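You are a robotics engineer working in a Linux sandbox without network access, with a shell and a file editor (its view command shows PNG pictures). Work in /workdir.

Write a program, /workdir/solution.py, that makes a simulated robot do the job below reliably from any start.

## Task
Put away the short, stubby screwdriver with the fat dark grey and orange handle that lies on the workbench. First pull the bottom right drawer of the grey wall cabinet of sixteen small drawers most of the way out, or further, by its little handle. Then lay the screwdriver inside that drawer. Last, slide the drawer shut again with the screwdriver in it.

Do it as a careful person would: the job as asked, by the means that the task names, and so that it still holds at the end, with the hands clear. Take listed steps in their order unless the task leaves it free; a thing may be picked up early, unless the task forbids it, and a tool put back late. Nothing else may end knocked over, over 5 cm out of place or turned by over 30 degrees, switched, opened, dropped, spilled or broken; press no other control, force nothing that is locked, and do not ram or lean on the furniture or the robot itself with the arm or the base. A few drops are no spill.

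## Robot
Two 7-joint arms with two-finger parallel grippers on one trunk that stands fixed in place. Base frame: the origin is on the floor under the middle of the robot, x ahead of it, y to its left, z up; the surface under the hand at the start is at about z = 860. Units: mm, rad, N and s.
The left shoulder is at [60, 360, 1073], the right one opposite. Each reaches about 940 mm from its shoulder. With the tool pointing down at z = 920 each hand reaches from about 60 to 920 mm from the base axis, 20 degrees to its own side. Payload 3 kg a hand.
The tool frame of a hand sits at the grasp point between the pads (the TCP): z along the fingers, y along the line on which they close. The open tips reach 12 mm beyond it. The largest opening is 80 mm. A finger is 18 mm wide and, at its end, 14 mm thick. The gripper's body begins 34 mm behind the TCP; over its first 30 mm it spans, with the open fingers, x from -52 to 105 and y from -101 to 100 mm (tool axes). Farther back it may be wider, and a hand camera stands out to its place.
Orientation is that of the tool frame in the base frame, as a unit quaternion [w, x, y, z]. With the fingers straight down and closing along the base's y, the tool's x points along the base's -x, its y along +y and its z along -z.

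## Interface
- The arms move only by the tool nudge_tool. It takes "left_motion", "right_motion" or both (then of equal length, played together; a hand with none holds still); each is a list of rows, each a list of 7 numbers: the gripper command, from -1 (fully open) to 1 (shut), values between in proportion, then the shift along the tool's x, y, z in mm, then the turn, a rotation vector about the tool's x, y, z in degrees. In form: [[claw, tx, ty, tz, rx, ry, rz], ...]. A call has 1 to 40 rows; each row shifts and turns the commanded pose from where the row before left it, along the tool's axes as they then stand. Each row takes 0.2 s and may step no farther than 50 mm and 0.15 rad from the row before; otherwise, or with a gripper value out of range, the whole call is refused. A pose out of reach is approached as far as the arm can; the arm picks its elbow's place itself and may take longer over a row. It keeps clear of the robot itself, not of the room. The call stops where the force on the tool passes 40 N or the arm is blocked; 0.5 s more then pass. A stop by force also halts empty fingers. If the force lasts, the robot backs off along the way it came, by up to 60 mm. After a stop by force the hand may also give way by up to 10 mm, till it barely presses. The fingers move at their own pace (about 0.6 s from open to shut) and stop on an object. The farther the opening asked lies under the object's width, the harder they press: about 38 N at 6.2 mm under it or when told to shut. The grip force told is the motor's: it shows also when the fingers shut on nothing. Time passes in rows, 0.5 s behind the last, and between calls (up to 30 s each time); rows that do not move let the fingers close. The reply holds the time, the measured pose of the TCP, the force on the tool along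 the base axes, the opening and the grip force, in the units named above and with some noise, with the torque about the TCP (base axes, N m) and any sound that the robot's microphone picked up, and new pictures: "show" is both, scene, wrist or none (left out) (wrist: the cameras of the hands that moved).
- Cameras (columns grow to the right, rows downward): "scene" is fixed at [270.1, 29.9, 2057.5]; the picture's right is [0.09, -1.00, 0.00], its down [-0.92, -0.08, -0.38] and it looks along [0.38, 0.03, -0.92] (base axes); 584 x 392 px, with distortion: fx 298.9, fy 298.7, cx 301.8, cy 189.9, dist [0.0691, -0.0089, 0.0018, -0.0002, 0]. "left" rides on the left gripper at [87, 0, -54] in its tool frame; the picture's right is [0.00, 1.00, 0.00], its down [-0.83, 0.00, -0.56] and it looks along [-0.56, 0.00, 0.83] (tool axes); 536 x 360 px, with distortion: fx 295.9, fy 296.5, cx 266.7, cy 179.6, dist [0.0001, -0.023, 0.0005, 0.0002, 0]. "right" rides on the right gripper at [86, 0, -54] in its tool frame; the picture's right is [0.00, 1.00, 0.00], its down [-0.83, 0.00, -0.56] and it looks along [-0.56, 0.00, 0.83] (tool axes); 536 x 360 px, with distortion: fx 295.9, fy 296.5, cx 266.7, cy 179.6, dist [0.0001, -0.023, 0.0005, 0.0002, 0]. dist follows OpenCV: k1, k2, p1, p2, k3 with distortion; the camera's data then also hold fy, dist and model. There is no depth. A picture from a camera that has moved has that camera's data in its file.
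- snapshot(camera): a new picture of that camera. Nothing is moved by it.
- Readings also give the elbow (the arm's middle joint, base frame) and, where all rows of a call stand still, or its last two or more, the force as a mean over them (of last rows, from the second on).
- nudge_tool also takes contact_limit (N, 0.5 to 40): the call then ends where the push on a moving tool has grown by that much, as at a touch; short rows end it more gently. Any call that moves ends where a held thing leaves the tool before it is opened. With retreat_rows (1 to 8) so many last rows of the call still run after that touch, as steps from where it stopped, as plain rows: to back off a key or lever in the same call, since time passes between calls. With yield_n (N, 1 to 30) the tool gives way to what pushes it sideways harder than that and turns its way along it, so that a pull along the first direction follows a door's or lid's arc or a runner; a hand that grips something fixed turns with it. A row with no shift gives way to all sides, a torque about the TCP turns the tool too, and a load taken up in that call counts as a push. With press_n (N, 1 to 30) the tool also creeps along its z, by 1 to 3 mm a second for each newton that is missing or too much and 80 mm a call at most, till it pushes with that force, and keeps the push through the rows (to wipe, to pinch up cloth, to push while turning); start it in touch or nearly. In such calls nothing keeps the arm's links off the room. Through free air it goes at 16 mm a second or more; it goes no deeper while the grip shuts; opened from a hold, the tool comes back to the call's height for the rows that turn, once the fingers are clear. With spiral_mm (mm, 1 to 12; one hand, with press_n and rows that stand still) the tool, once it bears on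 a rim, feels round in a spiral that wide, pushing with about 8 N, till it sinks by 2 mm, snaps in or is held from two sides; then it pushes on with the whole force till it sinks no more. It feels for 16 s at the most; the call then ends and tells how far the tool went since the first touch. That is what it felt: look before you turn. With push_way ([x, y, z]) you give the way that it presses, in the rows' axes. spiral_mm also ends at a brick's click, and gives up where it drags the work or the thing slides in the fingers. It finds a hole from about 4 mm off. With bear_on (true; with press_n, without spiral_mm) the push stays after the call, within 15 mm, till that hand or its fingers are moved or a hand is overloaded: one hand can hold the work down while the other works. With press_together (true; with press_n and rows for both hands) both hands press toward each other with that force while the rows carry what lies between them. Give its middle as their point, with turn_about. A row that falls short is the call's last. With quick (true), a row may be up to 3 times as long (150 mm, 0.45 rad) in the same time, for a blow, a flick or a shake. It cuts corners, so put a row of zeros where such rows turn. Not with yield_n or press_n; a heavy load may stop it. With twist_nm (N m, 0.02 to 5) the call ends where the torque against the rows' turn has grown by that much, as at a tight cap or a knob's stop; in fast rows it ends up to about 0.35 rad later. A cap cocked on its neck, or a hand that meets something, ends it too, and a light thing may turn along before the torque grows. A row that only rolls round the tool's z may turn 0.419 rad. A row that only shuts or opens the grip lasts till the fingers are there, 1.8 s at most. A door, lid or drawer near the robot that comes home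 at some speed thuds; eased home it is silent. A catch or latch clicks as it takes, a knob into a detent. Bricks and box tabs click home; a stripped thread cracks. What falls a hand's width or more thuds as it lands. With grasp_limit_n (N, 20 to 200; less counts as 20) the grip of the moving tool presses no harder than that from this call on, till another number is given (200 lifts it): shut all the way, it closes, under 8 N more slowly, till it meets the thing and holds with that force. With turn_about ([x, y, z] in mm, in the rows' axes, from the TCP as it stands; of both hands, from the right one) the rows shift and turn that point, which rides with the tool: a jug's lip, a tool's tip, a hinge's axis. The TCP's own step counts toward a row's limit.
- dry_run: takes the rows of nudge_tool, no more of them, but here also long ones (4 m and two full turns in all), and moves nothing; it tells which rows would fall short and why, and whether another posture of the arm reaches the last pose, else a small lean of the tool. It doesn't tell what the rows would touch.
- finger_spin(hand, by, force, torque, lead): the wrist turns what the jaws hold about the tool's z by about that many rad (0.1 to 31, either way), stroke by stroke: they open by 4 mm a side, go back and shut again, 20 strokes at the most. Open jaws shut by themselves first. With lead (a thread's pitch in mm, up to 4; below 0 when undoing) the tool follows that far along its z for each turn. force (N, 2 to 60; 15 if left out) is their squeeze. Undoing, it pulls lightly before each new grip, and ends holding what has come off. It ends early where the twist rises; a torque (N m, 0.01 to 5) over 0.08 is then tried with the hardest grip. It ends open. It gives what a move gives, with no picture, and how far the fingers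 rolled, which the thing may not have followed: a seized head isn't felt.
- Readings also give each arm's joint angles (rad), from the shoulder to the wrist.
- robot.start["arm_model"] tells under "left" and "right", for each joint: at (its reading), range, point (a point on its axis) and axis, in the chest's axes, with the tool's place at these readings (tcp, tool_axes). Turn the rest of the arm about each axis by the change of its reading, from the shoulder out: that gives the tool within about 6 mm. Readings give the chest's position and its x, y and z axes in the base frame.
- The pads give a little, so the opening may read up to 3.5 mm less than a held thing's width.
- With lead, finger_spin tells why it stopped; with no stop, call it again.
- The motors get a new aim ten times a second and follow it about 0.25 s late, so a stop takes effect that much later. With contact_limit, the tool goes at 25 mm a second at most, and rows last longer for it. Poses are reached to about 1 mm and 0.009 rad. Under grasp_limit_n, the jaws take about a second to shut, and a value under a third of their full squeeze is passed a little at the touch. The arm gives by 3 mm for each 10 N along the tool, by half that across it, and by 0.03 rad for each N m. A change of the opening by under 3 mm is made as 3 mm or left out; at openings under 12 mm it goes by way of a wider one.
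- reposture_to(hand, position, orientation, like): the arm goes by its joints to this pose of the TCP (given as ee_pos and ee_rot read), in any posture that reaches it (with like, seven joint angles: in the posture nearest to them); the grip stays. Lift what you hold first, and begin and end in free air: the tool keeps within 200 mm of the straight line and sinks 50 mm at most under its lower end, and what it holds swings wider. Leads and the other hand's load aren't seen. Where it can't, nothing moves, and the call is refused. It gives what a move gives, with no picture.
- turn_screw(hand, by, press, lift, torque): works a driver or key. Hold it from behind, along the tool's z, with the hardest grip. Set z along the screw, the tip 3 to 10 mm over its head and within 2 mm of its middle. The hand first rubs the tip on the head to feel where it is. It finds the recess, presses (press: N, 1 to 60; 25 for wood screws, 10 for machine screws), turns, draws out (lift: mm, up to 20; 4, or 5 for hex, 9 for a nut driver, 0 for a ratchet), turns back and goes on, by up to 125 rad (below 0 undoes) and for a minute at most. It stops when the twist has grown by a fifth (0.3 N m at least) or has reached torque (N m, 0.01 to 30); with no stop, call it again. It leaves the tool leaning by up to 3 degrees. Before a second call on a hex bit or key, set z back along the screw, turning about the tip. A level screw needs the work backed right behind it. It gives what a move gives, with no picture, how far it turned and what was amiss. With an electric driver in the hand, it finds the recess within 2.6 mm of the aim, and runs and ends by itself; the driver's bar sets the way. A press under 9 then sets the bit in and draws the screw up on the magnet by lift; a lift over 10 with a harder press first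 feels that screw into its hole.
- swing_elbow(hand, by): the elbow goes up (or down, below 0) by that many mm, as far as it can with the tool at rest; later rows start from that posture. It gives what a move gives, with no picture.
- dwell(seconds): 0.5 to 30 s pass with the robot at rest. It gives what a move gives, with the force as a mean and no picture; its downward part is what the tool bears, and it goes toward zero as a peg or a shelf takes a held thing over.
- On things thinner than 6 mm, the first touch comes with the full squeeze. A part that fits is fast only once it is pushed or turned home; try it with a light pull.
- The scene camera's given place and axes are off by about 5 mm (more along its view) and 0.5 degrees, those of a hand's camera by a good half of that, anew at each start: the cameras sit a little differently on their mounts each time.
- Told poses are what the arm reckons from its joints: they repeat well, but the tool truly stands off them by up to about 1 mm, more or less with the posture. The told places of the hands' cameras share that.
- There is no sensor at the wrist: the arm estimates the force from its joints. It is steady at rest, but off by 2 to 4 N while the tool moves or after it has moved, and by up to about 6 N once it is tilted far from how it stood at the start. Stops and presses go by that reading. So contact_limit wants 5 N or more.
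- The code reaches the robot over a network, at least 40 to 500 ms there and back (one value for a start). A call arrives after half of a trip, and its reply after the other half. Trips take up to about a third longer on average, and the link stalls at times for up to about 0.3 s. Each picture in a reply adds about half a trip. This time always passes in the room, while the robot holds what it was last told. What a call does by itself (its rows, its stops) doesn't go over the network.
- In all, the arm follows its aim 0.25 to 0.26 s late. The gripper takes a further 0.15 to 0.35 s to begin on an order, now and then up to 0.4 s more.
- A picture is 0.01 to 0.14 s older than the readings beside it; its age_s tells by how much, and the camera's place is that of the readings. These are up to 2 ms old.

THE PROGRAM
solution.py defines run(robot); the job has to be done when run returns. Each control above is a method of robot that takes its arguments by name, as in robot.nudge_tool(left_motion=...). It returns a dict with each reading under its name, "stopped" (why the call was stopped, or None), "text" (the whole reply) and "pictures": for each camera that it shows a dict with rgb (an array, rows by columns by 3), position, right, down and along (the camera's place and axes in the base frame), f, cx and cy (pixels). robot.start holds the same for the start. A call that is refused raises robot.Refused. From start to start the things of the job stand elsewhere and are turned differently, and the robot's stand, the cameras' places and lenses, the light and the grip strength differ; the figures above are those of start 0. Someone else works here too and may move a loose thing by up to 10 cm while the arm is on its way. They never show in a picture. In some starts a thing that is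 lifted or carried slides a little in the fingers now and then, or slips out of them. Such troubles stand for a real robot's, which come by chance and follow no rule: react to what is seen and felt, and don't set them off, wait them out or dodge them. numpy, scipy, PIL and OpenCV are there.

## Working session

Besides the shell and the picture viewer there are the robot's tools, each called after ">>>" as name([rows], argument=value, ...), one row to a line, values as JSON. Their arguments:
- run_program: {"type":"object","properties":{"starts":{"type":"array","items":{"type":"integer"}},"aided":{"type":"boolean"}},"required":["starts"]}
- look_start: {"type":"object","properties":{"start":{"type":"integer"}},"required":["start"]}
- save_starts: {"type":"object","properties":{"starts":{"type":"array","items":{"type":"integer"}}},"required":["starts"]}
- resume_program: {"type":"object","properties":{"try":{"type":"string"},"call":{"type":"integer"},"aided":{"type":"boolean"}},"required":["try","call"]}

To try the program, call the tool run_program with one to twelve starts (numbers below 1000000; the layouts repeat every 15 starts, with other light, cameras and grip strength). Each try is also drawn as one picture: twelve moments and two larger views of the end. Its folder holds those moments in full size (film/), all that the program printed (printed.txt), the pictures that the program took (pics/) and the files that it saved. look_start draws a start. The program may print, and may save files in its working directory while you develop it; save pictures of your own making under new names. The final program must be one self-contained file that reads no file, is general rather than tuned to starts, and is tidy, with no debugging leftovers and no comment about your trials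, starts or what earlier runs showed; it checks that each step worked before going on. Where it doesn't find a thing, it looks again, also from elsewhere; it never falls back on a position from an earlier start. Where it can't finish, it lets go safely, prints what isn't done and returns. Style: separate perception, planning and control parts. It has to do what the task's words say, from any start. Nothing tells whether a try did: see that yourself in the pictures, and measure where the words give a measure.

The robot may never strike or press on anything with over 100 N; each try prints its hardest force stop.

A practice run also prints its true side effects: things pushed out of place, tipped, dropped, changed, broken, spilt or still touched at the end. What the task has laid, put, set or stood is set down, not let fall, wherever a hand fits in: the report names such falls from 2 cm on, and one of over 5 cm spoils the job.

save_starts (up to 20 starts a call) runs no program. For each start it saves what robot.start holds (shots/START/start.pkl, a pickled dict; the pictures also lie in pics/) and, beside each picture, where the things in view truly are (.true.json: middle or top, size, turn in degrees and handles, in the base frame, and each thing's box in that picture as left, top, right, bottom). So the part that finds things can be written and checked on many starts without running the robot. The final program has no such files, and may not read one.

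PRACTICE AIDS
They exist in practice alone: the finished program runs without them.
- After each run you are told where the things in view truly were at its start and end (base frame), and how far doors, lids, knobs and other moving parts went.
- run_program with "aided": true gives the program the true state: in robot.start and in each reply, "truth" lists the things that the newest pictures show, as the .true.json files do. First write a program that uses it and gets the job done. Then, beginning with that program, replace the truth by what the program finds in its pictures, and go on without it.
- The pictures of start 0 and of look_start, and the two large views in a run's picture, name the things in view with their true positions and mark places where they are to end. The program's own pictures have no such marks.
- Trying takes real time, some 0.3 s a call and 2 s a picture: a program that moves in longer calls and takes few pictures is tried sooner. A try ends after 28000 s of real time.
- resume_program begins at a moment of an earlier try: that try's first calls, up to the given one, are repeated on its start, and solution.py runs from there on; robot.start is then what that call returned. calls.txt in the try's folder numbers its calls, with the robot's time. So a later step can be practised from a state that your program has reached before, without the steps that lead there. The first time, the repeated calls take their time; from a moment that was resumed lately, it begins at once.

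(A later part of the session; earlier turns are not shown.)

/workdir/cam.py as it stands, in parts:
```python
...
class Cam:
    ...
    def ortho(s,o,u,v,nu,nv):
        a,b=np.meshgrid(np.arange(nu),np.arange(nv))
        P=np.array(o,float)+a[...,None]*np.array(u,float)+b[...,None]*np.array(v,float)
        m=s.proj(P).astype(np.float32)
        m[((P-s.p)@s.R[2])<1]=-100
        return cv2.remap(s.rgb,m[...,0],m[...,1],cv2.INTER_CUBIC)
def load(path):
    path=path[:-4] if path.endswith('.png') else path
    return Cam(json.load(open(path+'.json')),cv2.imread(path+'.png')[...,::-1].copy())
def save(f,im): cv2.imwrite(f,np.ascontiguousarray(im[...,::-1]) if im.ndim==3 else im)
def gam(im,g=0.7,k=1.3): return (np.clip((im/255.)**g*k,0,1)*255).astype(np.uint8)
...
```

```bash
cd /workdir && cat src/2_plan.py
```

```text
# ======================================================================================
# Planning
# ======================================================================================

class ArmModel:
    """Kinematics of one arm, to choose postures that have reach and joint travel to spare."""

    EASY = np.array([0.45, 0.2, 0.0, 1.7, 0.0, 1.1, 0.0])
    EASY_WEIGHT = np.array([0.5, 0.2, 1.0, 0.1, 0.5, 0.2, 0.15])
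    LEAST_ELBOW_BEND = 0.68
    LEAST_JOINT_ROOM = 0.12

    def __init__(self, start, side):
        model = start["arm_model"][side]
        chest = np.array(start["chest axes"]).T
        origin = np.array(start["chest position"])
        self.zero = np.array(model["at"])
        self.low, self.high = np.array(model["range"]).T
        self.points = np.array(model["point"]) @ chest.T + origin
        self.axes = unit(np.array(model["axis"]) @ chest.T)
        self.tool = Pose(chest @ model["tcp"] + origin,
                         Rotation.from_matrix(chest @ np.array(model["tool_axes"]).T).as_matrix())
        self.shoulder = self.points[0]

    def forward(self, joints):
        """The tool's pose, and a point on and the direction of each joint's axis."""
        rot, shift, points, axes = np.eye(3), np.zeros(3), [], []
        for point, axis, angle in zip(self.points, self.axes, joints - self.zero):
            points.append(rot @ point + shift)
            axes.append(rot @ axis)
            rot = rot @ turn(axis * angle)
            shift = points[-1] - rot @ point
        tool = Pose(rot @ self.tool.pos + shift, rot @ self.tool.rot)
        return tool, np.array(points), np.array(axes)

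    def _strain(self, joints, wanted):
        """Residuals that grow off the wanted posture and near the limits, and their slopes."""
        near_low = np.maximum(0.0, self.low + 0.5 - joints)
        near_low[3] = 2.0 * max(0.0, 1.1 - joints[3])
        near_high = np.maximum(0.0, joints - self.high + 0.5)
        residuals = np.r_[self.EASY_WEIGHT * (joints - wanted), 4 * near_low, 4 * near_high]
        low_slope = -4.0 * (near_low > 0)
        low_slope[3] *= 2.0
        slopes = np.vstack([np.diag(self.EASY_WEIGHT), np.diag(low_slope),
                            np.diag(4.0 * (near_high > 0))])
        return residuals, slopes

    def solve(self, pose, seed, wanted):
        """The posture for a pose that is closest to the wanted one, sought from a seed, or None."""
        def terms(joints):
            tool, points, axes = self.forward(joints)
            error = np.r_[tool.pos - pose.pos, 300.0 * tool.rot @ turn_between(pose.rot, tool.rot)]
            slopes = np.vstack([np.cross(axes, tool.pos - points).T, 300.0 * axes.T])
            strain, strain_slopes = self._strain(joints, wanted)
            return np.r_[error, strain], np.vstack([slopes, strain_slopes])

        joints = np.clip(seed, self.low, self.high)
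        for strictness in (0.02,) * 12 + (0.1,) * 8 + (2.0,) * 6:
            residuals, slopes = terms(joints)
            weights = np.r_[np.full(6, strictness), np.ones(len(residuals) - 6)]
            slopes = slopes * weights[:, None]
            step = np.linalg.solve(slopes.T @ slopes + 0.3 * np.eye(7),
                                   -slopes.T @ (residuals * weights))
            joints = joints + step * min(1.0, 0.5 / max(np.abs(step).max(), 1e-9))
        room = np.minimum(joints - self.low, self.high - joints).min()
        reached = np.linalg.norm(terms(joints)[0][:6]) < 1.0
        if reached and room > self.LEAST_JOINT_ROOM and joints[3] > self.LEAST_ELBOW_BEND:
            return joints
        return None

    def posture(self, *poses):
        """Joint angles for the first pose, from which the others can be reached, or None."""
        best, least = None, np.inf
        for forearm, wrist in ((0.0, 0.5), (0.0, -2.3), (-1.8, 0.5)):
            joints = self.EASY.copy()
            joints[4], joints[6] = forearm, wrist
            wanted, strain = self.EASY, 0.0
            for pose in reversed(poses):
                wanted = joints = self.solve(pose, joints, wanted)
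                if joints is None:
                    break
                strain += np.sum(self._strain(joints, self.EASY)[0] ** 2)
            if joints is not None and strain < least:
                best, least = joints, strain
        return best


def heading_of(frame):
    return np.degrees(np.arctan2(frame.rot[1, 0], frame.rot[0, 0]))


def camera_pose(eye, target):
    """The tool pose that puts the hand's camera at eye, looking at target, below the fingers."""
    sight = target - eye
    lean = np.degrees(np.arctan2(np.hypot(sight[0], sight[1]), -sight[2]))
    rot = tool_axes(lean - CAMERA_LEAN, np.degrees(np.arctan2(sight[1], sight[0])))
    return Pose(eye - rot @ CAMERA_AT, rot)


def rest_pose(side):
    return Pose(vec(230.0, 520.0 * SIDES[side], 1330.0), tool_axes(0.0))


def wall_poses(side):
    """Poses close to the robot from which a hand's camera scans the wall."""
    sign = SIDES[side]
    for y, swing, z in ((200.0, -10.0, 1330.0), (170.0, -25.0, 1260.0), (240.0, 15.0, 1400.0)):
        yield Pose(vec(500.0, sign * y, z), tool_axes(90.0 - CAMERA_LEAN, sign * swing))


def cabinet_poses(cabinet, side):
    """Poses from which a hand's camera sees the drawer from different directions."""
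    sign = SIDES[side]
    return [camera_pose(cabinet.at(-290.0, 50.0 + sign * 110.0, 150.0), cabinet.at(0.0, 50.0, 30.0)),
            camera_pose(cabinet.at(-210.0, 70.0, 50.0), cabinet.at(0.0, 70.0, 50.0))]


def tab_pose(cabinet, side, tip_gap, aside=0.0):
    """Level fingers above and below the tab, their tips tip_gap short of the shut front."""
    sign = SIDES[side]
    rot = cabinet.rot @ np.column_stack([vec(0, sign, 0), vec(0, 0, sign), vec(1, 0, 0)])
    return Pose(cabinet.at(-tip_gap - TIP_REACH, sign * aside, TAB_Z), rot)


def plan_tab_offset(arm, cabinet, side):
    """How far toward its shoulder the hand has to take the tab to reach it, or None."""
    for aside in (0.0, 7.0, 14.0):
        if arm.posture(tab_pose(cabinet, side, 0.0, aside)) is not None:
            return aside
    return None


def bench_poses(side):
    """Poses from which a hand's camera scans the bench, the likeliest first."""
    sign = SIDES[side]
    for x, y, z, tilt, swing in ((330, -20, 1250, -20, 0), (330, 270, 1250, -20, 0),
                                 (380, -120, 1250, -10, -30), (500, 100, 1130, 5, 0),
                                 (480, -130, 1130, 5, -15), (480, 330, 1130, 5, 0)):
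        yield Pose(vec(x, sign * y, z), tool_axes(tilt, sign * swing))


def grasp_pose(screwdriver, tilt, roll=0.0, depth=5.0):
    """Fingers across the neck, camera over the butt, the axis lying depth beyond the TCP."""
    rot = tool_axes(tilt, screwdriver.heading, roll)
    return Pose(screwdriver.at(NECK_AT) - depth * rot[:, 2], rot)


def held_at(pose, held):
    """The screwdriver that is held (given in tool axes) with the tool at a pose."""
    return Screwdriver(pose.at(*held.bulb), pose.rot @ held.axis)


def in_hand(pose, screwdriver):
    return Screwdriver(pose.local(screwdriver.bulb), screwdriver.axis @ pose.rot, screwdriver.score)


@dataclass
class Delivery:
    """The way into the open drawer: before it, over it, just above the floor, and lowest."""
    before: Pose
    over: Pose
    near: Pose
    lowest: Pose
    joints: np.ndarray
    tilt: float
    shortfall: float    # the gap left under the screwdriver at the lowest pose


def delivery_at(arm, drawer, held, tilt):
    """Plan the way into the open drawer for one tilt of the tool; None if out of reach."""
    def fit(lean):
        rot = tool_axes(lean, heading_of(drawer))
        hanging = held_at(Pose(np.zeros(3), rot), held)
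        inward = DRAWER_WALL + 6.0 + max(hanging.extent(-drawer.rot[:, 0]), 30.0)
        return rot, inward, hanging.extent(-UP)

    rot, inward, hang = fit(tilt)
    angle = np.radians(tilt)
    palm_limit = DRAWER_RIM + 1.0 - PALM_BACK * np.cos(angle) + PALM_HALF * np.sin(angle)
    touch = DRAWER_FLOOR + hang
    lowest = Pose(drawer.at(inward, 0.0, max(palm_limit, touch - 4.0)), rot)
    near = Pose(drawer.at(inward, 0.0, max(palm_limit, touch) + 9.0), rot)
    if arm.posture(near) is None:
        return None
    for lean in tilt + np.array([4.0, 8.0, 12.0, 16.0]):
        rot, inward, hang = fit(lean)
        over = Pose(drawer.at(inward + 1.0, 0.0, DRAWER_RIM + 10.0 + max(hang, 20.0)), rot)
        before = over.shifted(drawer.rot @ vec(-170.0, 0.0, 0.0))
        joints = arm.posture(before, over, near)
        if joints is not None:
            return Delivery(before, over, near, lowest, joints, tilt, palm_limit - touch)
    return None


def plan_delivery(arm, drawer, held):
    """The steeper the tool, the deeper its fingers get before the palm meets the rim."""
    for tilt in np.arange(18.0, 62.0, 2.0):
        delivery = delivery_at(arm, drawer, held, tilt)
        if delivery is not None:
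            return delivery
    return None


def nominal_hold(tilt):
    """How a screwdriver taken from the bench with this tilt sits in the hand."""
    lying = Screwdriver(np.zeros(3), vec(np.cos(LYING_SLOPE), 0.0, -np.sin(LYING_SLOPE)))
    return in_hand(grasp_pose(lying, tilt), lying)


def plan_grasp_tilt(arm, drawer):
    """A tilt for the grasp with which the butt will reach the drawer's floor; None if none."""
    choice = None
    for tilt in (-4.0, -8.0, -12.0, -16.0):
        delivery = plan_delivery(arm, drawer, nominal_hold(tilt))
        if delivery is not None:
            choice = tilt
            if delivery.shortfall < -1.5:
                break
    return choice
```

```bash
cd /workdir && cat src/3_control.py && cat src/collect.py && cat cam.py && cat mont.py
```

```text
# ======================================================================================
# Control
# ======================================================================================

ROW_TIME, MAX_ROWS, MAX_ROW_TURN = 0.2, 40, 0.12
FREE_SPEED, CARRY_SPEED, NEAR_SPEED, FEEL_SPEED, TOUCH_SPEED = 190.0, 120.0, 25.0, 10.0, 4.0
TOUCH_FORCE, BLOCK_FORCE = 6.0, 12.0


class Hand:
    """One arm with its gripper and camera. Keeps track of the pose last commanded."""

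    def __init__(self, robot, side):
        self.robot, self.side = robot, side
        self.model = ArmModel(robot.start, side)
        self.mount = np.zeros(6)
        self.readings = robot.start
        self.aim = self.pose
        self.claw = self._claw(self.width)

    @property
    def pose(self):
        w, x, y, z = self.readings[f"{self.side}_ee_rot"]
        return Pose(np.array(self.readings[f"{self.side}_ee_pos"], float),
                    Rotation.from_quat([x, y, z, w]).as_matrix())

    @property
    def width(self):
        return self.readings[f"{self.side}_grip_width"]

    @property
    def force(self):
        return np.array(self.readings[f"{self.side}_ft_force"], float)

    @staticmethod
    def _claw(width):
        return float(np.clip(1.0 - 2.0 * width / FULL_OPENING, -1.0, 1.0))

    def _play(self, rows, **options):
        self.readings = self.robot.nudge_tool(**{f"{self.side}_motion": rows}, **options)
        return not self.readings["stopped"]

    def _waypoints(self, goal, speed):
        """Poses along the straight way to the goal, one a row; fast ways ease in and out."""
        distance, angle = self.aim.gap(goal)
        count = int(np.ceil(max(distance / (speed * ROW_TIME), angle / MAX_ROW_TURN, 1.0)))
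        steps = np.ones(count)
        if speed > NEAR_SPEED and count > 1:
            steps = np.r_[0.3, 0.7, steps[1:], 0.7, 0.3]
        return [self.aim.toward(goal, share) for share in np.cumsum(steps) / steps.sum()]

    def _rows(self, waypoints):
        rows = []
        for here, there in zip([self.aim] + waypoints, waypoints):
            rotation = np.degrees(turn_between(here.rot, there.rot))
            rows.append([self.claw, *here.local(there.pos).tolist(), *rotation.tolist()])
        return rows

    def move(self, goal, speed=FREE_SPEED, guard=None):
        """Go straight to a pose. False if a touch, a block or a loss ended the move."""
        options = {} if guard is None else {"contact_limit": guard}
        waypoints = self._waypoints(goal, speed)
        for first in range(0, len(waypoints), MAX_ROWS):
            part = waypoints[first:first + MAX_ROWS]
            if not self._play(self._rows(part), **options):
                self.aim = self.pose
                return False
            self.aim = part[-1]
        return True

    def go(self, goal, speed=FREE_SPEED, guard=None):
        """Go straight to a pose and make sure that the tool has arrived."""
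        if not self.move(goal, speed, guard):
            return False
        for _ in range(2):
            distance, angle = self.pose.gap(goal)
            if distance < 1.5 and angle < 0.015:
                return True
            self.wait()
            if self.pose.gap(goal)[0] > 1.5:
                self.aim = self.pose
                if not self.move(goal, min(speed, NEAR_SPEED), guard):
                    return False
        distance, angle = self.pose.gap(goal)
        return distance < 3.0 and angle < 0.04

    def travel(self, goal, *then, joints=None):
        """Go through free air to a pose, in a posture that suits the poses that follow."""
        joints = self.model.posture(goal, *then) if joints is None else joints
        if joints is None:
            return False
        x, y, z, w = Rotation.from_matrix(goal.rot).as_quat().tolist()
        try:
            self.readings = self.robot.reposture_to(
                hand=self.side, position=goal.pos.tolist(), orientation=[w, x, y, z],
                like=joints.tolist())
        except self.robot.Refused:
            return False
        distance, angle = self.pose.gap(goal)
        arrived = not self.readings["stopped"] and distance < 5.0 and angle < 0.05
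        self.aim = goal if arrived else self.pose
        return arrived

    def wait(self):
        self._play([[self.claw, 0, 0, 0, 0, 0, 0]] * 2)

    def jaws(self, width):
        """Open or shut the fingers to a width; gives the width that they came to."""
        self.claw = self._claw(width)
        self._play([[self.claw, 0, 0, 0, 0, 0, 0]])
        return self.width

    def look(self):
        picture = self.robot.snapshot(camera=self.side)["pictures"][self.side]
        return View(picture, self.mount)


import json
_LOG=open("log.txt","w")
def print(*a):
    _LOG.write(" ".join(map(str,a))+"\n"); _LOG.flush()
def run(robot):
    H={s:Hand(robot,s) for s in SIDES}
    log=[]
    def truth(name):
        r=robot.snapshot(camera='scene')
        return [t for t in r['truth'] if t['name']==name]
    T={t['name']:t for t in robot.start['truth']}
    hd=np.array(T['bottom right small parts cabinet drawer']['handles'][0],float)
    cab=Pose(hd+[9,0,-6],np.eye(3))
    def sd(t):
        a=np.radians(t['yaw']); ax=vec(np.cos(a)*np.cos(LYING_SLOPE),np.sin(a)*np.cos(LYING_SLOPE),-np.sin(LYING_SLOPE))
        return Screwdriver(np.array(t['centre'])-31.5*ax,ax)
    S=[T['stubby screwdriver']]
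    def say(h,tag,ok=None):
        L=h.readings
        print(f"t={L['t']:.1f} {tag} ok={ok} {h.side} err={np.round(h.pose.pos-h.aim.pos,1)} at={h.pose.pos} F={h.force} w={h.width} q={L[h.side+'_joint angles']} {(L['stopped'] or '')[:80]}")
    def look(h,tag):
        r=robot.snapshot(camera=h.side); p=r['pictures'][h.side]
        t=[t for t in r['truth'] if t['name']=='stubby screwdriver']
        if t: S[0]=t[0]
        n=f'd{len(log):02d}_{tag}'
        cv2.imwrite(n+'.png',p['rgb'][...,::-1])
        d={k:(v.tolist() if hasattr(v,'tolist') else v) for k,v in p.items() if k!='rgb'}
        d.update(side=h.side,sd=S[0],sd_seen=bool(t),face=cab.pos.tolist(),tool_pos=h.pose.pos.tolist(),tool_rot=h.pose.rot.tolist())
        json.dump(d,open(n+'.json','w')); log.append(n)
    for s,h in H.items():
        say(h,'wall',h.travel(next(wall_poses(s)))); look(h,'wall')
    side=min(SIDES,key=lambda s:np.linalg.norm(H[s].model.shoulder-cab.pos)); h=H[side]; o=H['left' if side=='right' else 'right']
    say(o,'rest',o.travel(rest_pose(o.side)))
    for p in cabinet_poses(cab,side):
        say(h,'cab',h.go(p)); look(h,'cab')
    aside=plan_tab_offset(h.model,cab,side); print('aside',aside)
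    tp=lambda g: tab_pose(cab,side,g,aside)
    say(h,'back',h.go(h.aim.shifted(vec(-70,0,0))))
    say(h,'pre',h.travel(tp(170),tp(0))); h.jaws(18)
    say(h,'pre',h.go(tp(120))); look(h,'tab')
    say(h,'pre',h.go(tp(40))); look(h,'tab')
    say(h,'in',h.go(tp(6),NEAR_SPEED,BLOCK_FORCE))
    say(h,'touch',h.move(tp(-5),TOUCH_SPEED,TOUCH_FORCE))
    gap=-cab.local(h.pose.pos)[0]-TIP_REACH; print('gap',gap)
    say(h,'off',h.move(tp(gap+3),NEAR_SPEED))
    h.jaws(0); say(h,'pinch')
    say(h,'pull',h.move(tp(gap+3+112),NEAR_SPEED,BLOCK_FORCE))
    say(h,'pull',h.move(tp(gap+3+135),TOUCH_SPEED,TOUCH_FORCE+2))
    out=-cab.local(h.pose.pos)[0]-TIP_REACH-gap-3; print('out',out)
    h.jaws(18); say(h,'back',h.go(tp(200))); look(h,'open')
    dr=Pose(cab.at(-gap-out,0,0),cab.rot)
    tilt=plan_grasp_tilt(h.model,dr); print('grasp tilt',tilt)
    h.jaws(80)
    for p in list(bench_poses(side))[:2]:
        say(h,'bench',h.travel(p)); look(h,'bench')
    s=sd(S[0])
    b=s.at(35)
    say(h,'top',h.travel(camera_pose(b+vec(-50,0,260),b))); look(h,'top')
    s=sd(S[0]); g=grasp_pose(s,tilt)
    say(h,'hover',h.travel(g.shifted(UP*180),g)); look(h,'hover')
    for k in range(3):
        s=sd(S[0]); g=grasp_pose(s,tilt)
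        say(h,'hover',h.go(g.shifted(UP*75))); look(h,'hover')
        if np.linalg.norm(sd(S[0]).bulb-s.bulb)<3: break
    h.jaws(42)
    say(h,'down',h.move(g.shifted(UP*45),NEAR_SPEED,TOUCH_FORCE+2))
    say(h,'down',h.move(g,FEEL_SPEED,TOUCH_FORCE+2)); look(h,'around')
    h.jaws(0); say(h,'grip')
    say(h,'lift',h.go(g.shifted(UP*60),CARRY_SPEED)); look(h,'held')
    held=in_hand(h.pose,sd(S[0])); print(held)
    held=nominal_hold(tilt); print(held)
    D=plan_delivery(h.model,dr,held); print('tilt',D.tilt,'short',D.shortfall,D.joints.round(2))
    say(h,'lift',h.go(g.shifted(UP*220),CARRY_SPEED))
    say(h,'before',h.travel(D.before,joints=D.joints)); look(h,'held')
    say(h,'over',h.go(D.over,CARRY_SPEED)); look(h,'held')
    say(h,'near',h.go(D.near,NEAR_SPEED,BLOCK_FORCE))
    say(h,'low',h.move(D.lowest,TOUCH_SPEED,TOUCH_FORCE)); look(h,'low'); print(S[0])
    h.jaws(30); look(h,'let')
    say(h,'over',h.go(D.over,NEAR_SPEED,BLOCK_FORCE))
    say(h,'before',h.go(D.before.shifted(vec(50,0,0)))); look(h,'in')
    say(h,'in2',h.go(camera_pose(dr.at(-130,SIDES[side]*130,110),dr.at(50,0,0)))); look(h,'in'); print(S[0])
    say(h,'back',h.go(h.aim.shifted(vec(-70,0,0))))
    say(h,'pre',h.travel(tp(200),tp(0))); h.jaws(14); look(h,'in')
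    say(h,'pre',h.go(tp(gap+out+25)))
    say(h,'push',h.move(tp(gap+10),NEAR_SPEED,BLOCK_FORCE))
    say(h,'push',h.move(tp(gap-4),TOUCH_SPEED,TOUCH_FORCE))
    say(h,'back',h.go(tp(60),CARRY_SPEED)); look(h,'shut')
    say(h,'back',h.go(tp(150)));
    say(h,'cab',h.travel(cabinet_poses(cab,side)[0])); look(h,'shut')
    h.travel(rest_pose(side))
import json, cv2, numpy as np
class Cam:
    def __init__(s,d,rgb=None):
        s.p=np.array(d['position'],float); R=np.array([d['right'],d['down'],d['along']],float)
        u,_,vt=np.linalg.svd(R); s.R=u@vt
        s.K=np.array([[d['f'],0,d['cx']],[0,d.get('fy',d['f']),d['cy']],[0,0,1]]); s.d=np.array(d.get('dist',[0]*5),float)
        s.rgb=d.get('rgb',rgb)
    def proj(s,P):
        P=np.asarray(P,float); c=(P-s.p)@s.R.T
        x=c[...,0]/c[...,2]; y=c[...,1]/c[...,2]; r2=x*x+y*y; k1,k2,p1,p2,k3=s.d
        f=1+r2*(k1+r2*(k2+r2*k3))
        xd=x*f+2*p1*x*y+p2*(r2+2*x*x); yd=y*f+p1*(r2+2*y*y)+2*p2*x*y
        return np.stack([s.K[0,0]*xd+s.K[0,2],s.K[1,1]*yd+s.K[1,2]],-1)
    def ray(s,uv):
        n=cv2.undistortPoints(np.array(uv,float).reshape(-1,1,2),s.K,s.d).reshape(-1,2)
        return np.c_[n,np.ones(len(n))]@s.R
    def hit(s,uv,axis,val):
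        r=s.ray(uv); return s.p+r*((val-s.p[axis])/r[:,axis])[:,None]
    def ortho(s,o,u,v,nu,nv):
        a,b=np.meshgrid(np.arange(nu),np.arange(nv))
        P=np.array(o,float)+a[...,None]*np.array(u,float)+b[...,None]*np.array(v,float)
        m=s.proj(P).astype(np.float32)
        m[((P-s.p)@s.R[2])<1]=-100
        return cv2.remap(s.rgb,m[...,0],m[...,1],cv2.INTER_CUBIC)
def load(path):
    path=path[:-4] if path.endswith('.png') else path
    return Cam(json.load(open(path+'.json')),cv2.imread(path+'.png')[...,::-1].copy())
def save(f,im): cv2.imwrite(f,np.ascontiguousarray(im[...,::-1]) if im.ndim==3 else im)
def gam(im,g=0.7,k=1.3): return (np.clip((im/255.)**g*k,0,1)*255).astype(np.uint8)
def grid(im,ou,ov,su,sv,step):
    im=im.copy();h,w=im.shape[:2]
    for ax,(o,sc,n) in enumerate(((ou,su,w),(ov,sv,h))):
        lo,hi=sorted((o,o+sc*n))
        for t in np.arange(np.ceil(lo/step)*step,hi,step):
            k=int(round((t-o)/sc))
            if ax==0: cv2.line(im,(k,0),(k,8),(255,255,0)); cv2.putText(im,f'{t:.0f}',(k-12,20),0,0.35,(255,255,0))
            else: cv2.line(im,(0,k),(8,k),(255,255,0)); cv2.putText(im,f'{t:.0f}',(10,k+4),0,0.35,(255,255,0))
    return im
import sys, cv2, numpy as np
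def mont(files, out, cols=3, scale=1.0):
    ims=[cv2.imread(f) for f in files]
    h=max(i.shape[0] for i in ims); w=max(i.shape[1] for i in ims)
    rows=(len(ims)+cols-1)//cols
    M=np.zeros((rows*h,cols*w,3),np.uint8)
    for k,i in enumerate(ims):
        r,c=divmod(k,cols)
        M[r*h:r*h+i.shape[0],c*w:c*w+i.shape[1]]=i
        cv2.putText(M,files[k][-38:],(c*w+4,r*h+14),cv2.FONT_HERSHEY_SIMPLEX,0.45,(0,255,255),1)
    if scale!=1: M=cv2.resize(M,None,fx=scale,fy=scale,interpolation=cv2.INTER_CUBIC if scale>1 else cv2.INTER_AREA)
    cv2.imwrite(out,M)
if __name__=='__main__':
    mont(sys.argv[4:],sys.argv[1],int(sys.argv[2]),float(sys.argv[3]))
```

```bash
cd /workdir && ls runs/008_start0 && cat runs/008_start0/log.txt | cut -c1-220 && cat runs/008_start0/d02_cab.json && python3 mont.py viz/m1.png 3 1.0 runs/008_start0/d0[0-8]*.png && nproc
```

```text
calls.txt
d00_wall.json
d00_wall.png
d01_wall.json
d01_wall.png
d02_cab.json
d02_cab.png
d03_cab.json
d03_cab.png
d04_tab.json
d04_tab.png
d05_tab.json
d05_tab.png
d06_open.json
d06_open.png
d07_bench.json
d07_bench.png
d08_bench.json
d08_bench.png
d09_top.json
d09_top.png
d10_hover.json
d10_hover.png
d11_hover.json
d11_hover.png
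d12_around.json
d12_around.png
d13_held.json
d13_held.png
d14_held.json
d14_held.png
d15_held.json
d15_held.png
d16_low.json
d16_low.png
d17_let.json
d17_let.png
d18_in.json
d18_in.png
d19_in.json
d19_in.png
d20_in.json
d20_in.png
d21_shut.json
d21_shut.png
d22_shut.json
d22_shut.png
film
film.png
log.txt
pics
printed.txt
solution.py
t=3.0 wall ok=True left err=[ 0.2  0.3 -0.5] at=[ 500.2  200.3 1329.5] F=[ 0.1 -2.5 -0.1] w=80.1 q=[0.265, -0.716, 0.077, 2.468, -0.227, 0.429, 0.328] 
t=6.7 wall ok=True right err=[-0.5  0.2  0. ] at=[ 499.5 -199.8 1330. ] F=[-0.4 -0.9  2.3] w=80.1 q=[0.295, -0.714, 0.052, 2.466, -0.264, 0.435, 0.358] 
t=10.1 rest ok=True left err=[-0.3  0.7  0.3] at=[ 229.7  520.7 1330.3] F=[ 1.2 -0.6 -0.6] w=80.1 q=[-0.075, -0.963, -0.278, 2.119, -0.248, 1.955, -0.332] 
t=12.9 cab ok=True right err=[-0.3  0.2 -0. ] at=[ 694.9  -79.7 1363.1] F=[-1.7 -0.2  2.5] w=80.1 q=[0.408, 0.14, 0.017, 1.363, -0.045, 1.031, 0.075] 
t=15.7 cab ok=True right err=[-0.5  0.5 -0.1] at=[ 772.6   14.5 1299.4] F=[-0.5 -1.5  0. ] w=80.1 q=[0.641, 0.424, -0.138, 1.257, -0.644, 0.679, 0.883] 
aside 0.0
t=17.9 back ok=True right err=[-0.1  0.3  0.4] at=[ 703.    14.3 1299.9] F=[-0.6 -2.2  0.2] w=80.1 q=[0.721, 0.204, -0.152, 1.548, -0.782, 0.665, 1.033] 
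t=20.9 pre ok=True right err=[ 0.  -0.5  0. ] at=[ 708.   -56.5 1213.8] F=[-3.5  0.7  0.5] w=80.1 q=[0.667, 0.133, -0.175, 1.901, -2.251, 0.654, 0.82] 
t=24.2 pre ok=True right err=[ 0.5 -0.3  0. ] at=[ 758.5  -56.3 1213.8] F=[-2.4 -0.8  1.5] w=18.5 q=[0.62, 0.272, -0.185, 1.712, -2.244, 0.576, 0.817] 
t=26.6 pre ok=True right err=[ 0.  -0.5 -0.3] at=[ 838.   -56.5 1213.5] F=[-2.6 -1.   2.2] w=18.5 q=[0.49, 0.518, -0.136, 1.356, -2.176, 0.456, 0.73] 
t=29.2 in ok=True right err=[ 0.8 -0.2 -0.7] at=[ 872.8  -56.2 1213.1] F=[-2.5 -1.1  1.4] w=18.5 q=[0.445, 0.651, -0.126, 1.159, -2.091, 0.396, 0.637] 
t=32.1 touch ok=False right err=[0. 0. 0.] at=[ 878.   -56.2 1214. ] F=[-3.   0.2  2.2] w=18.5 q=[0.436, 0.672, -0.122, 1.124, -2.075, 0.387, 0.618] stopped in row 11 (right hand): the force on the tool changed by as muc
gap 0.0
t=33.1 off ok=True right err=[ 0.5  0.6 -0.7] at=[ 875.5  -55.4 1213.1] F=[-2.3 -0.5  1.8] w=18.5 q=[0.442, 0.663, -0.124, 1.14, -2.084, 0.393, 0.628] 
t=34.8 pinch ok=None right err=[0.3 0.5 0.7] at=[ 875.3  -55.5 1214.5] F=[-1.7  1.3  5.1] w=2.8 q=[0.442, 0.661, -0.124, 1.14, -2.082, 0.393, 0.628] 
t=40.2 pull ok=True right err=[-0.7  0.7  0.7] at=[ 762.3  -55.3 1214.5] F=[-0.4  2.4  5.1] w=2.8 q=[0.559, 0.283, -0.119, 1.698, -2.25, 0.585, 0.806] 
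t=44.8 pull ok=False right err=[0. 0. 0.] at=[ 750.6  -55.3 1214.4] F=[-0.5  1.   3.8] w=2.8 q=[0.565, 0.248, -0.113, 1.744, -2.25, 0.6, 0.806] stopped in row 19 (right hand): the force on the tool changed by as much as 
out 124.39999999999998
t=48.2 back ok=True right err=[-0.3 -0.3 -0.6] at=[ 677.7  -56.3 1213.2] F=[-0.9  0.2  1.4] w=17.8 q=[0.609, 0.054, -0.077, 2.005, -2.243, 0.703, 0.812] 
grasp tilt -8.0
t=55.1 bench ok=True right err=[-0.5 -0.2  0.1] at=[ 329.5   19.8 1250.1] F=[ 1.  -3.3  1. ] w=80.1 q=[0.75, -0.14, 0.075, 1.749, 0.265, 1.768, 0.845] 
t=57.3 bench ok=True right err=[-0.4 -0.3  0.3] at=[ 329.6 -270.3 1250.3] F=[1.2 0.9 0.3] w=80.1 q=[0.304, -0.607, -0.04, 2.149, 0.084, 1.936, 0.295] 
t=60.7 top ok=True right err=[-0.4  0.8 -0.4] at=[ 443.4  192.6 1049.4] F=[ 0.9 -0.5  1.4] w=80.1 q=[0.775, 0.599, 0.141, 1.253, 0.23, 1.552, 0.864] 
t=62.6 hover ok=True right err=[-0.3 -0.5 -0.1] at=[ 448.8  186.1 1056.8] F=[-0.3  0.2 -0.4] w=80.1 q=[0.827, 0.414, 0.11, 1.534, 0.096, 1.232, 1.26] 
t=65.0 hover ok=True right err=[-0.  -0.2 -0.2] at=[449.1 186.4 951.7] F=[0.6 0.9 0.6] w=80.1 q=[0.827, 0.513, 0.112, 1.656, 0.094, 1.014, 1.239] 
t=68.9 down ok=True right err=[ 0.3  0.3 -0.1] at=[449.4 186.9 921.8] F=[-0.7 -0.2  0.3] w=42.0 q=[0.827, 0.555, 0.112, 1.67, 0.093, 0.958, 1.234] 
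t=74.3 down ok=True right err=[ 0.9 -0.4  0.5] at=[450.  186.2 877.4] F=[ 0.9 -0.4  1. ] w=42.0 q=[0.829, 0.621, 0.11, 1.686, 0.091, 0.878, 1.225] 
t=76.1 grip ok=None right err=[ 0.9 -0.4  0.7] at=[450.  186.2 877.6] F=[ 1.  -0.2  0.9] w=21.3 q=[0.829, 0.621, 0.11, 1.686, 0.093, 0.878, 1.225] 
t=78.0 lift ok=True right err=[ 1.1 -0.4  0.5] at=[450.2 186.2 937.4] F=[ 0.4 -0.1 -0.2] w=21.3 q=[0.824, 0.532, 0.113, 1.663, 0.093, 0.988, 1.236] 
Screwdriver(bulb=array([32.8923049 ,  0.54579759,  7.80531586]), axis=array([-0.99916325, -0.01904496, -0.03619516]), score=1.0)
Screwdriver(bulb=array([31.98050646,  0.        ,  6.11678389]), axis=array([-0.99939083,  0.        , -0.0348995 ]), score=1.0)
tilt 30.0 short -2.8655925073521455 [ 0.81  0.   -0.26  1.72 -0.43  0.88  0.73]
t=81.4 lift ok=True right err=[ 0.9 -0.7  1. ] at=[ 450.   185.9 1097.9] F=[ 0.9  0.1 -0.1] w=21.3 q=[0.815, 0.4, 0.124, 1.45, 0.089, 1.332, 1.271] 
t=83.4 before ok=True right err=[0.2 0.1 0.1] at=[ 645.7  -55.9 1291.8] F=[-1.5 -1.2 -0.7] w=21.3 q=[0.698, 0.0, -0.155, 1.717, -0.426, 0.878, 0.73] 
t=86.8 over ok=True right err=[-0.3 -0.6  0. ] at=[ 815.2  -56.6 1291.7] F=[-0.7 -0.2 -0.7] w=21.3 q=[0.559, 0.634, -0.241, 0.833, -0.119, 1.073, 0.436] 
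t=90.6 near ok=True right err=[-0.   0.1  0.6] at=[ 817.7  -55.9 1231. ] F=[-0.7 -2.6  1. ] w=21.3 q=[0.529, 0.7, -0.208, 0.815, -0.072, 1.155, 0.415] 
t=94.4 low ok=True right err=[0.1 0.  2.1] at=[ 817.8  -56.  1220.6] F=[ 1.5 -1.6  2.8] w=21.3 q=[0.536, 0.677, -0.208, 0.881, -0.077, 1.11, 0.422] 
{'name': 'stubby screwdriver', 'centre': [820.0, -56.0, 1215.0], 'size': [97.0, 30.0, 30.0], 'yaw': -1.0, 'tilt': 32, 'foot_top_z': [1177.0, 1253.0]}
t=100.4 over ok=True right err=[-0.3 -0.3  0.6] at=[ 815.2  -56.3 1292.3] F=[-1.8 -0.9 -0.8] w=30.4 q=[0.552, 0.641, -0.23, 0.817, -0.122, 1.084, 0.433] 
t=102.5 before ok=True right err=[ 0.  -0.5  0.8] at=[ 695.5  -56.5 1292.5] F=[-0.1 -1.2  0.8] w=30.4 q=[0.726, 0.147, -0.246, 1.543, -0.335, 0.885, 0.632] 
t=105.5 in2 ok=True right err=[-0.3  0.3  1. ] at=[ 717.9 -126.  1314.9] F=[-1.3 -1.5  1.2] w=30.4 q=[0.482, 0.192, -0.206, 1.372, 0.232, 1.1, -0.393] 
{'name': 'stubby screwdriver', 'centre': [832.0, -56.0, 1193.0], 'size': [97.0, 30.0, 30.0], 'yaw': -1.0, 'tilt': 6, 'foot_top_z': [1173.0, 1214.0]}
t=107.7 back ok=True right err=[0.  0.6 0.9] at=[ 648.2 -125.7 1314.8] F=[-1.9 -0.7  1.5] w=30.4 q=[0.524, -0.044, -0.173, 1.669, 0.154, 1.019, -0.326] 
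t=111.9 pre ok=True right err=[-0.2  0.   0.1] at=[ 677.8  -56.  1213.9] F=[-1.7 -1.9  0.7] w=30.4 q=[0.576, 0.054, -0.044, 2.004, -2.241, 0.703, 0.81] 
t=115.6 pre ok=True right err=[ 0.   0.3 -0.3] at=[ 728.6  -55.7 1213.5] F=[-2.6  0.   0.5] w=14.3 q=[0.539, 0.187, -0.061, 1.829, -2.255, 0.639, 0.808] 
t=122.0 push ok=True right err=[ 0.5  0.4 -0.4] at=[ 868.5  -55.6 1213.4] F=[-3.6  0.6  1.9] w=14.3 q=[0.449, 0.635, -0.124, 1.182, -2.103, 0.405, 0.651] 
t=125.8 push ok=False right err=[0. 0. 0.] at=[ 878.   -56.2 1213.8] F=[-4.1  0.5  2. ] w=14.3 q=[0.435, 0.672, -0.12, 1.124, -2.075, 0.391, 0.62] stopped in row 15 (right hand): the force on the tool changed by as much 
t=127.8 back ok=True right err=[0.2 0.4 0.3] at=[ 818.2  -55.6 1214.1] F=[-1.9  0.5  0.4] w=14.3 q=[0.51, 0.452, -0.129, 1.454, -2.208, 0.492, 0.761] 
t=130.2 back ok=True right err=[-0.3  0.1  0.3] at=[ 727.7  -55.9 1214.1] F=[-2.2 -0.3 -0.8] w=14.3 q=[0.579, 0.185, -0.103, 1.831, -2.255, 0.635, 0.813] 
t=134.2 cab ok=True right err=[-0.  -0.   0.3] at=[ 695.2  -79.9 1363.4] F=[-2.2 -0.7 -0.5] w=14.3 q=[0.372, 0.143, 0.058, 1.358, -0.052, 1.035, 0.075] 
{"position": [599.4, -115.6, 1357.0], "right": [-0.353, 0.9356, -0.0005], "down": [0.333, 0.1262, 0.9345], "along": [0.8743, 0.3297, -0.356], "f": 295.9, "cx": 266.7, "cy": 179.6, "fy": 296.5, "dist": [0.0001, -0.023, 0.0005, 0.0002, 0.0], "model": "radial", "age_s": 0.02, "side": "right", "sd": {"name": "stubby screwdriver", "centre": [448.0, 187.0, 872.0], "size": [97.0, 30.0, 30.0], "yaw": -21.0, "tilt": 6, "foot_top_z": [851.0, 892.0]}, "sd_seen": true, "face": [890.0, -56.0, 1208.0], "tool_pos": [694.9, -79.7, 1363.1], "tool_rot": [[-0.7672412930194009, -0.35299982182645906, 0.5354735512389067], [-0.289217698037889, 0.935623297091367, 0.2023911289596067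], [-0.572445561977366, 0.0004144036291347658, -0.819942624115889]]}2
```

View /workdir/viz/m1.png

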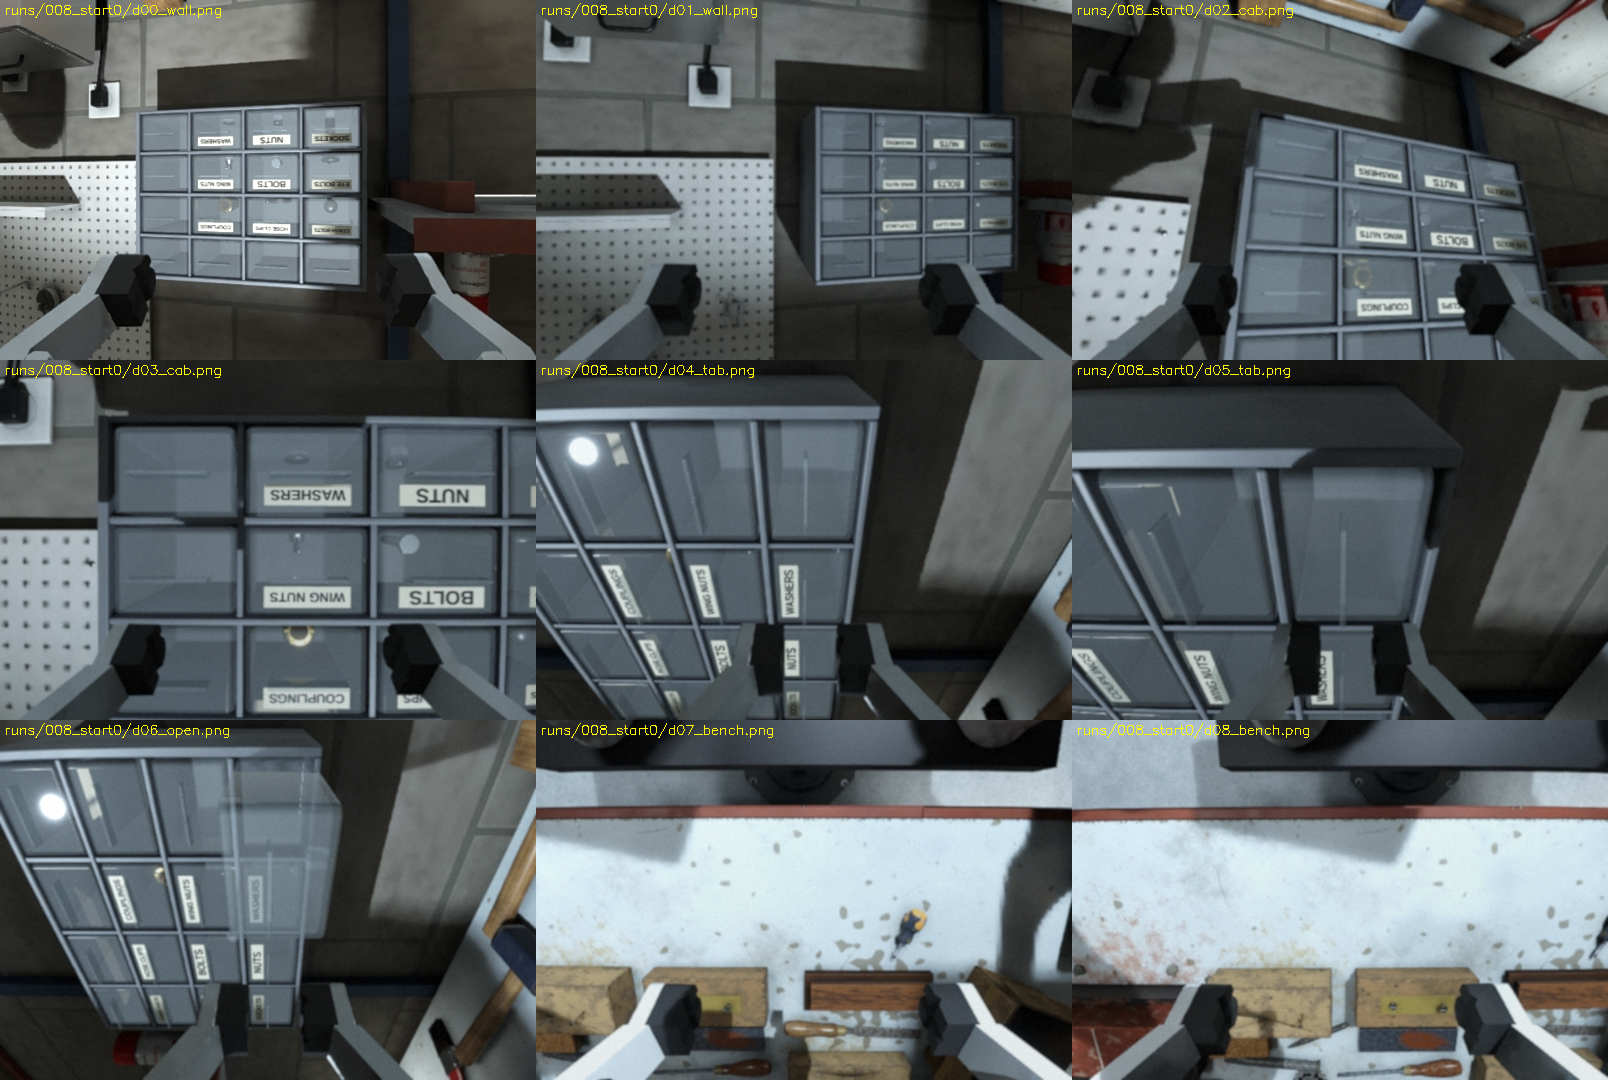

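```bash
cd /workdir && cat > t4.py <<'E'
from cam import *
import glob,sys
ims=[]
for st in (0,1,2,3,5,6):
    for f in ('d02_cab','d03_cab','d04_tab'):
        p=f'runs/008_start{st}/{f}'; c=load(p); d=json.load(open(p+'.json')); F=np.array(d['face'])
        s=0.5
        im=c.ortho(F+[0,170,130],[0,-s,0],[0,0,-s],480,360)
        im=gam(im)
        for i in range(2):
            for j in range(2):
                for a in (-1,1):
                    for b in (-1,1):
                        y=i*97+a*42.5; z=j*73+b*30.5
                        cv2.circle(im,(int(round((170-y)/s)),int(round((130-z)/s))),1,(255,0,0),-1)
        ims.append(im)
M=np.vstack([np.hstack(ims[k:k+3]) for k in range(0,len(ims),3)])
save('viz/m1.png',M[:1080]); save('viz/m2.png',M[1080:])
E
python3 t4.py
```

```text
(no output)
```

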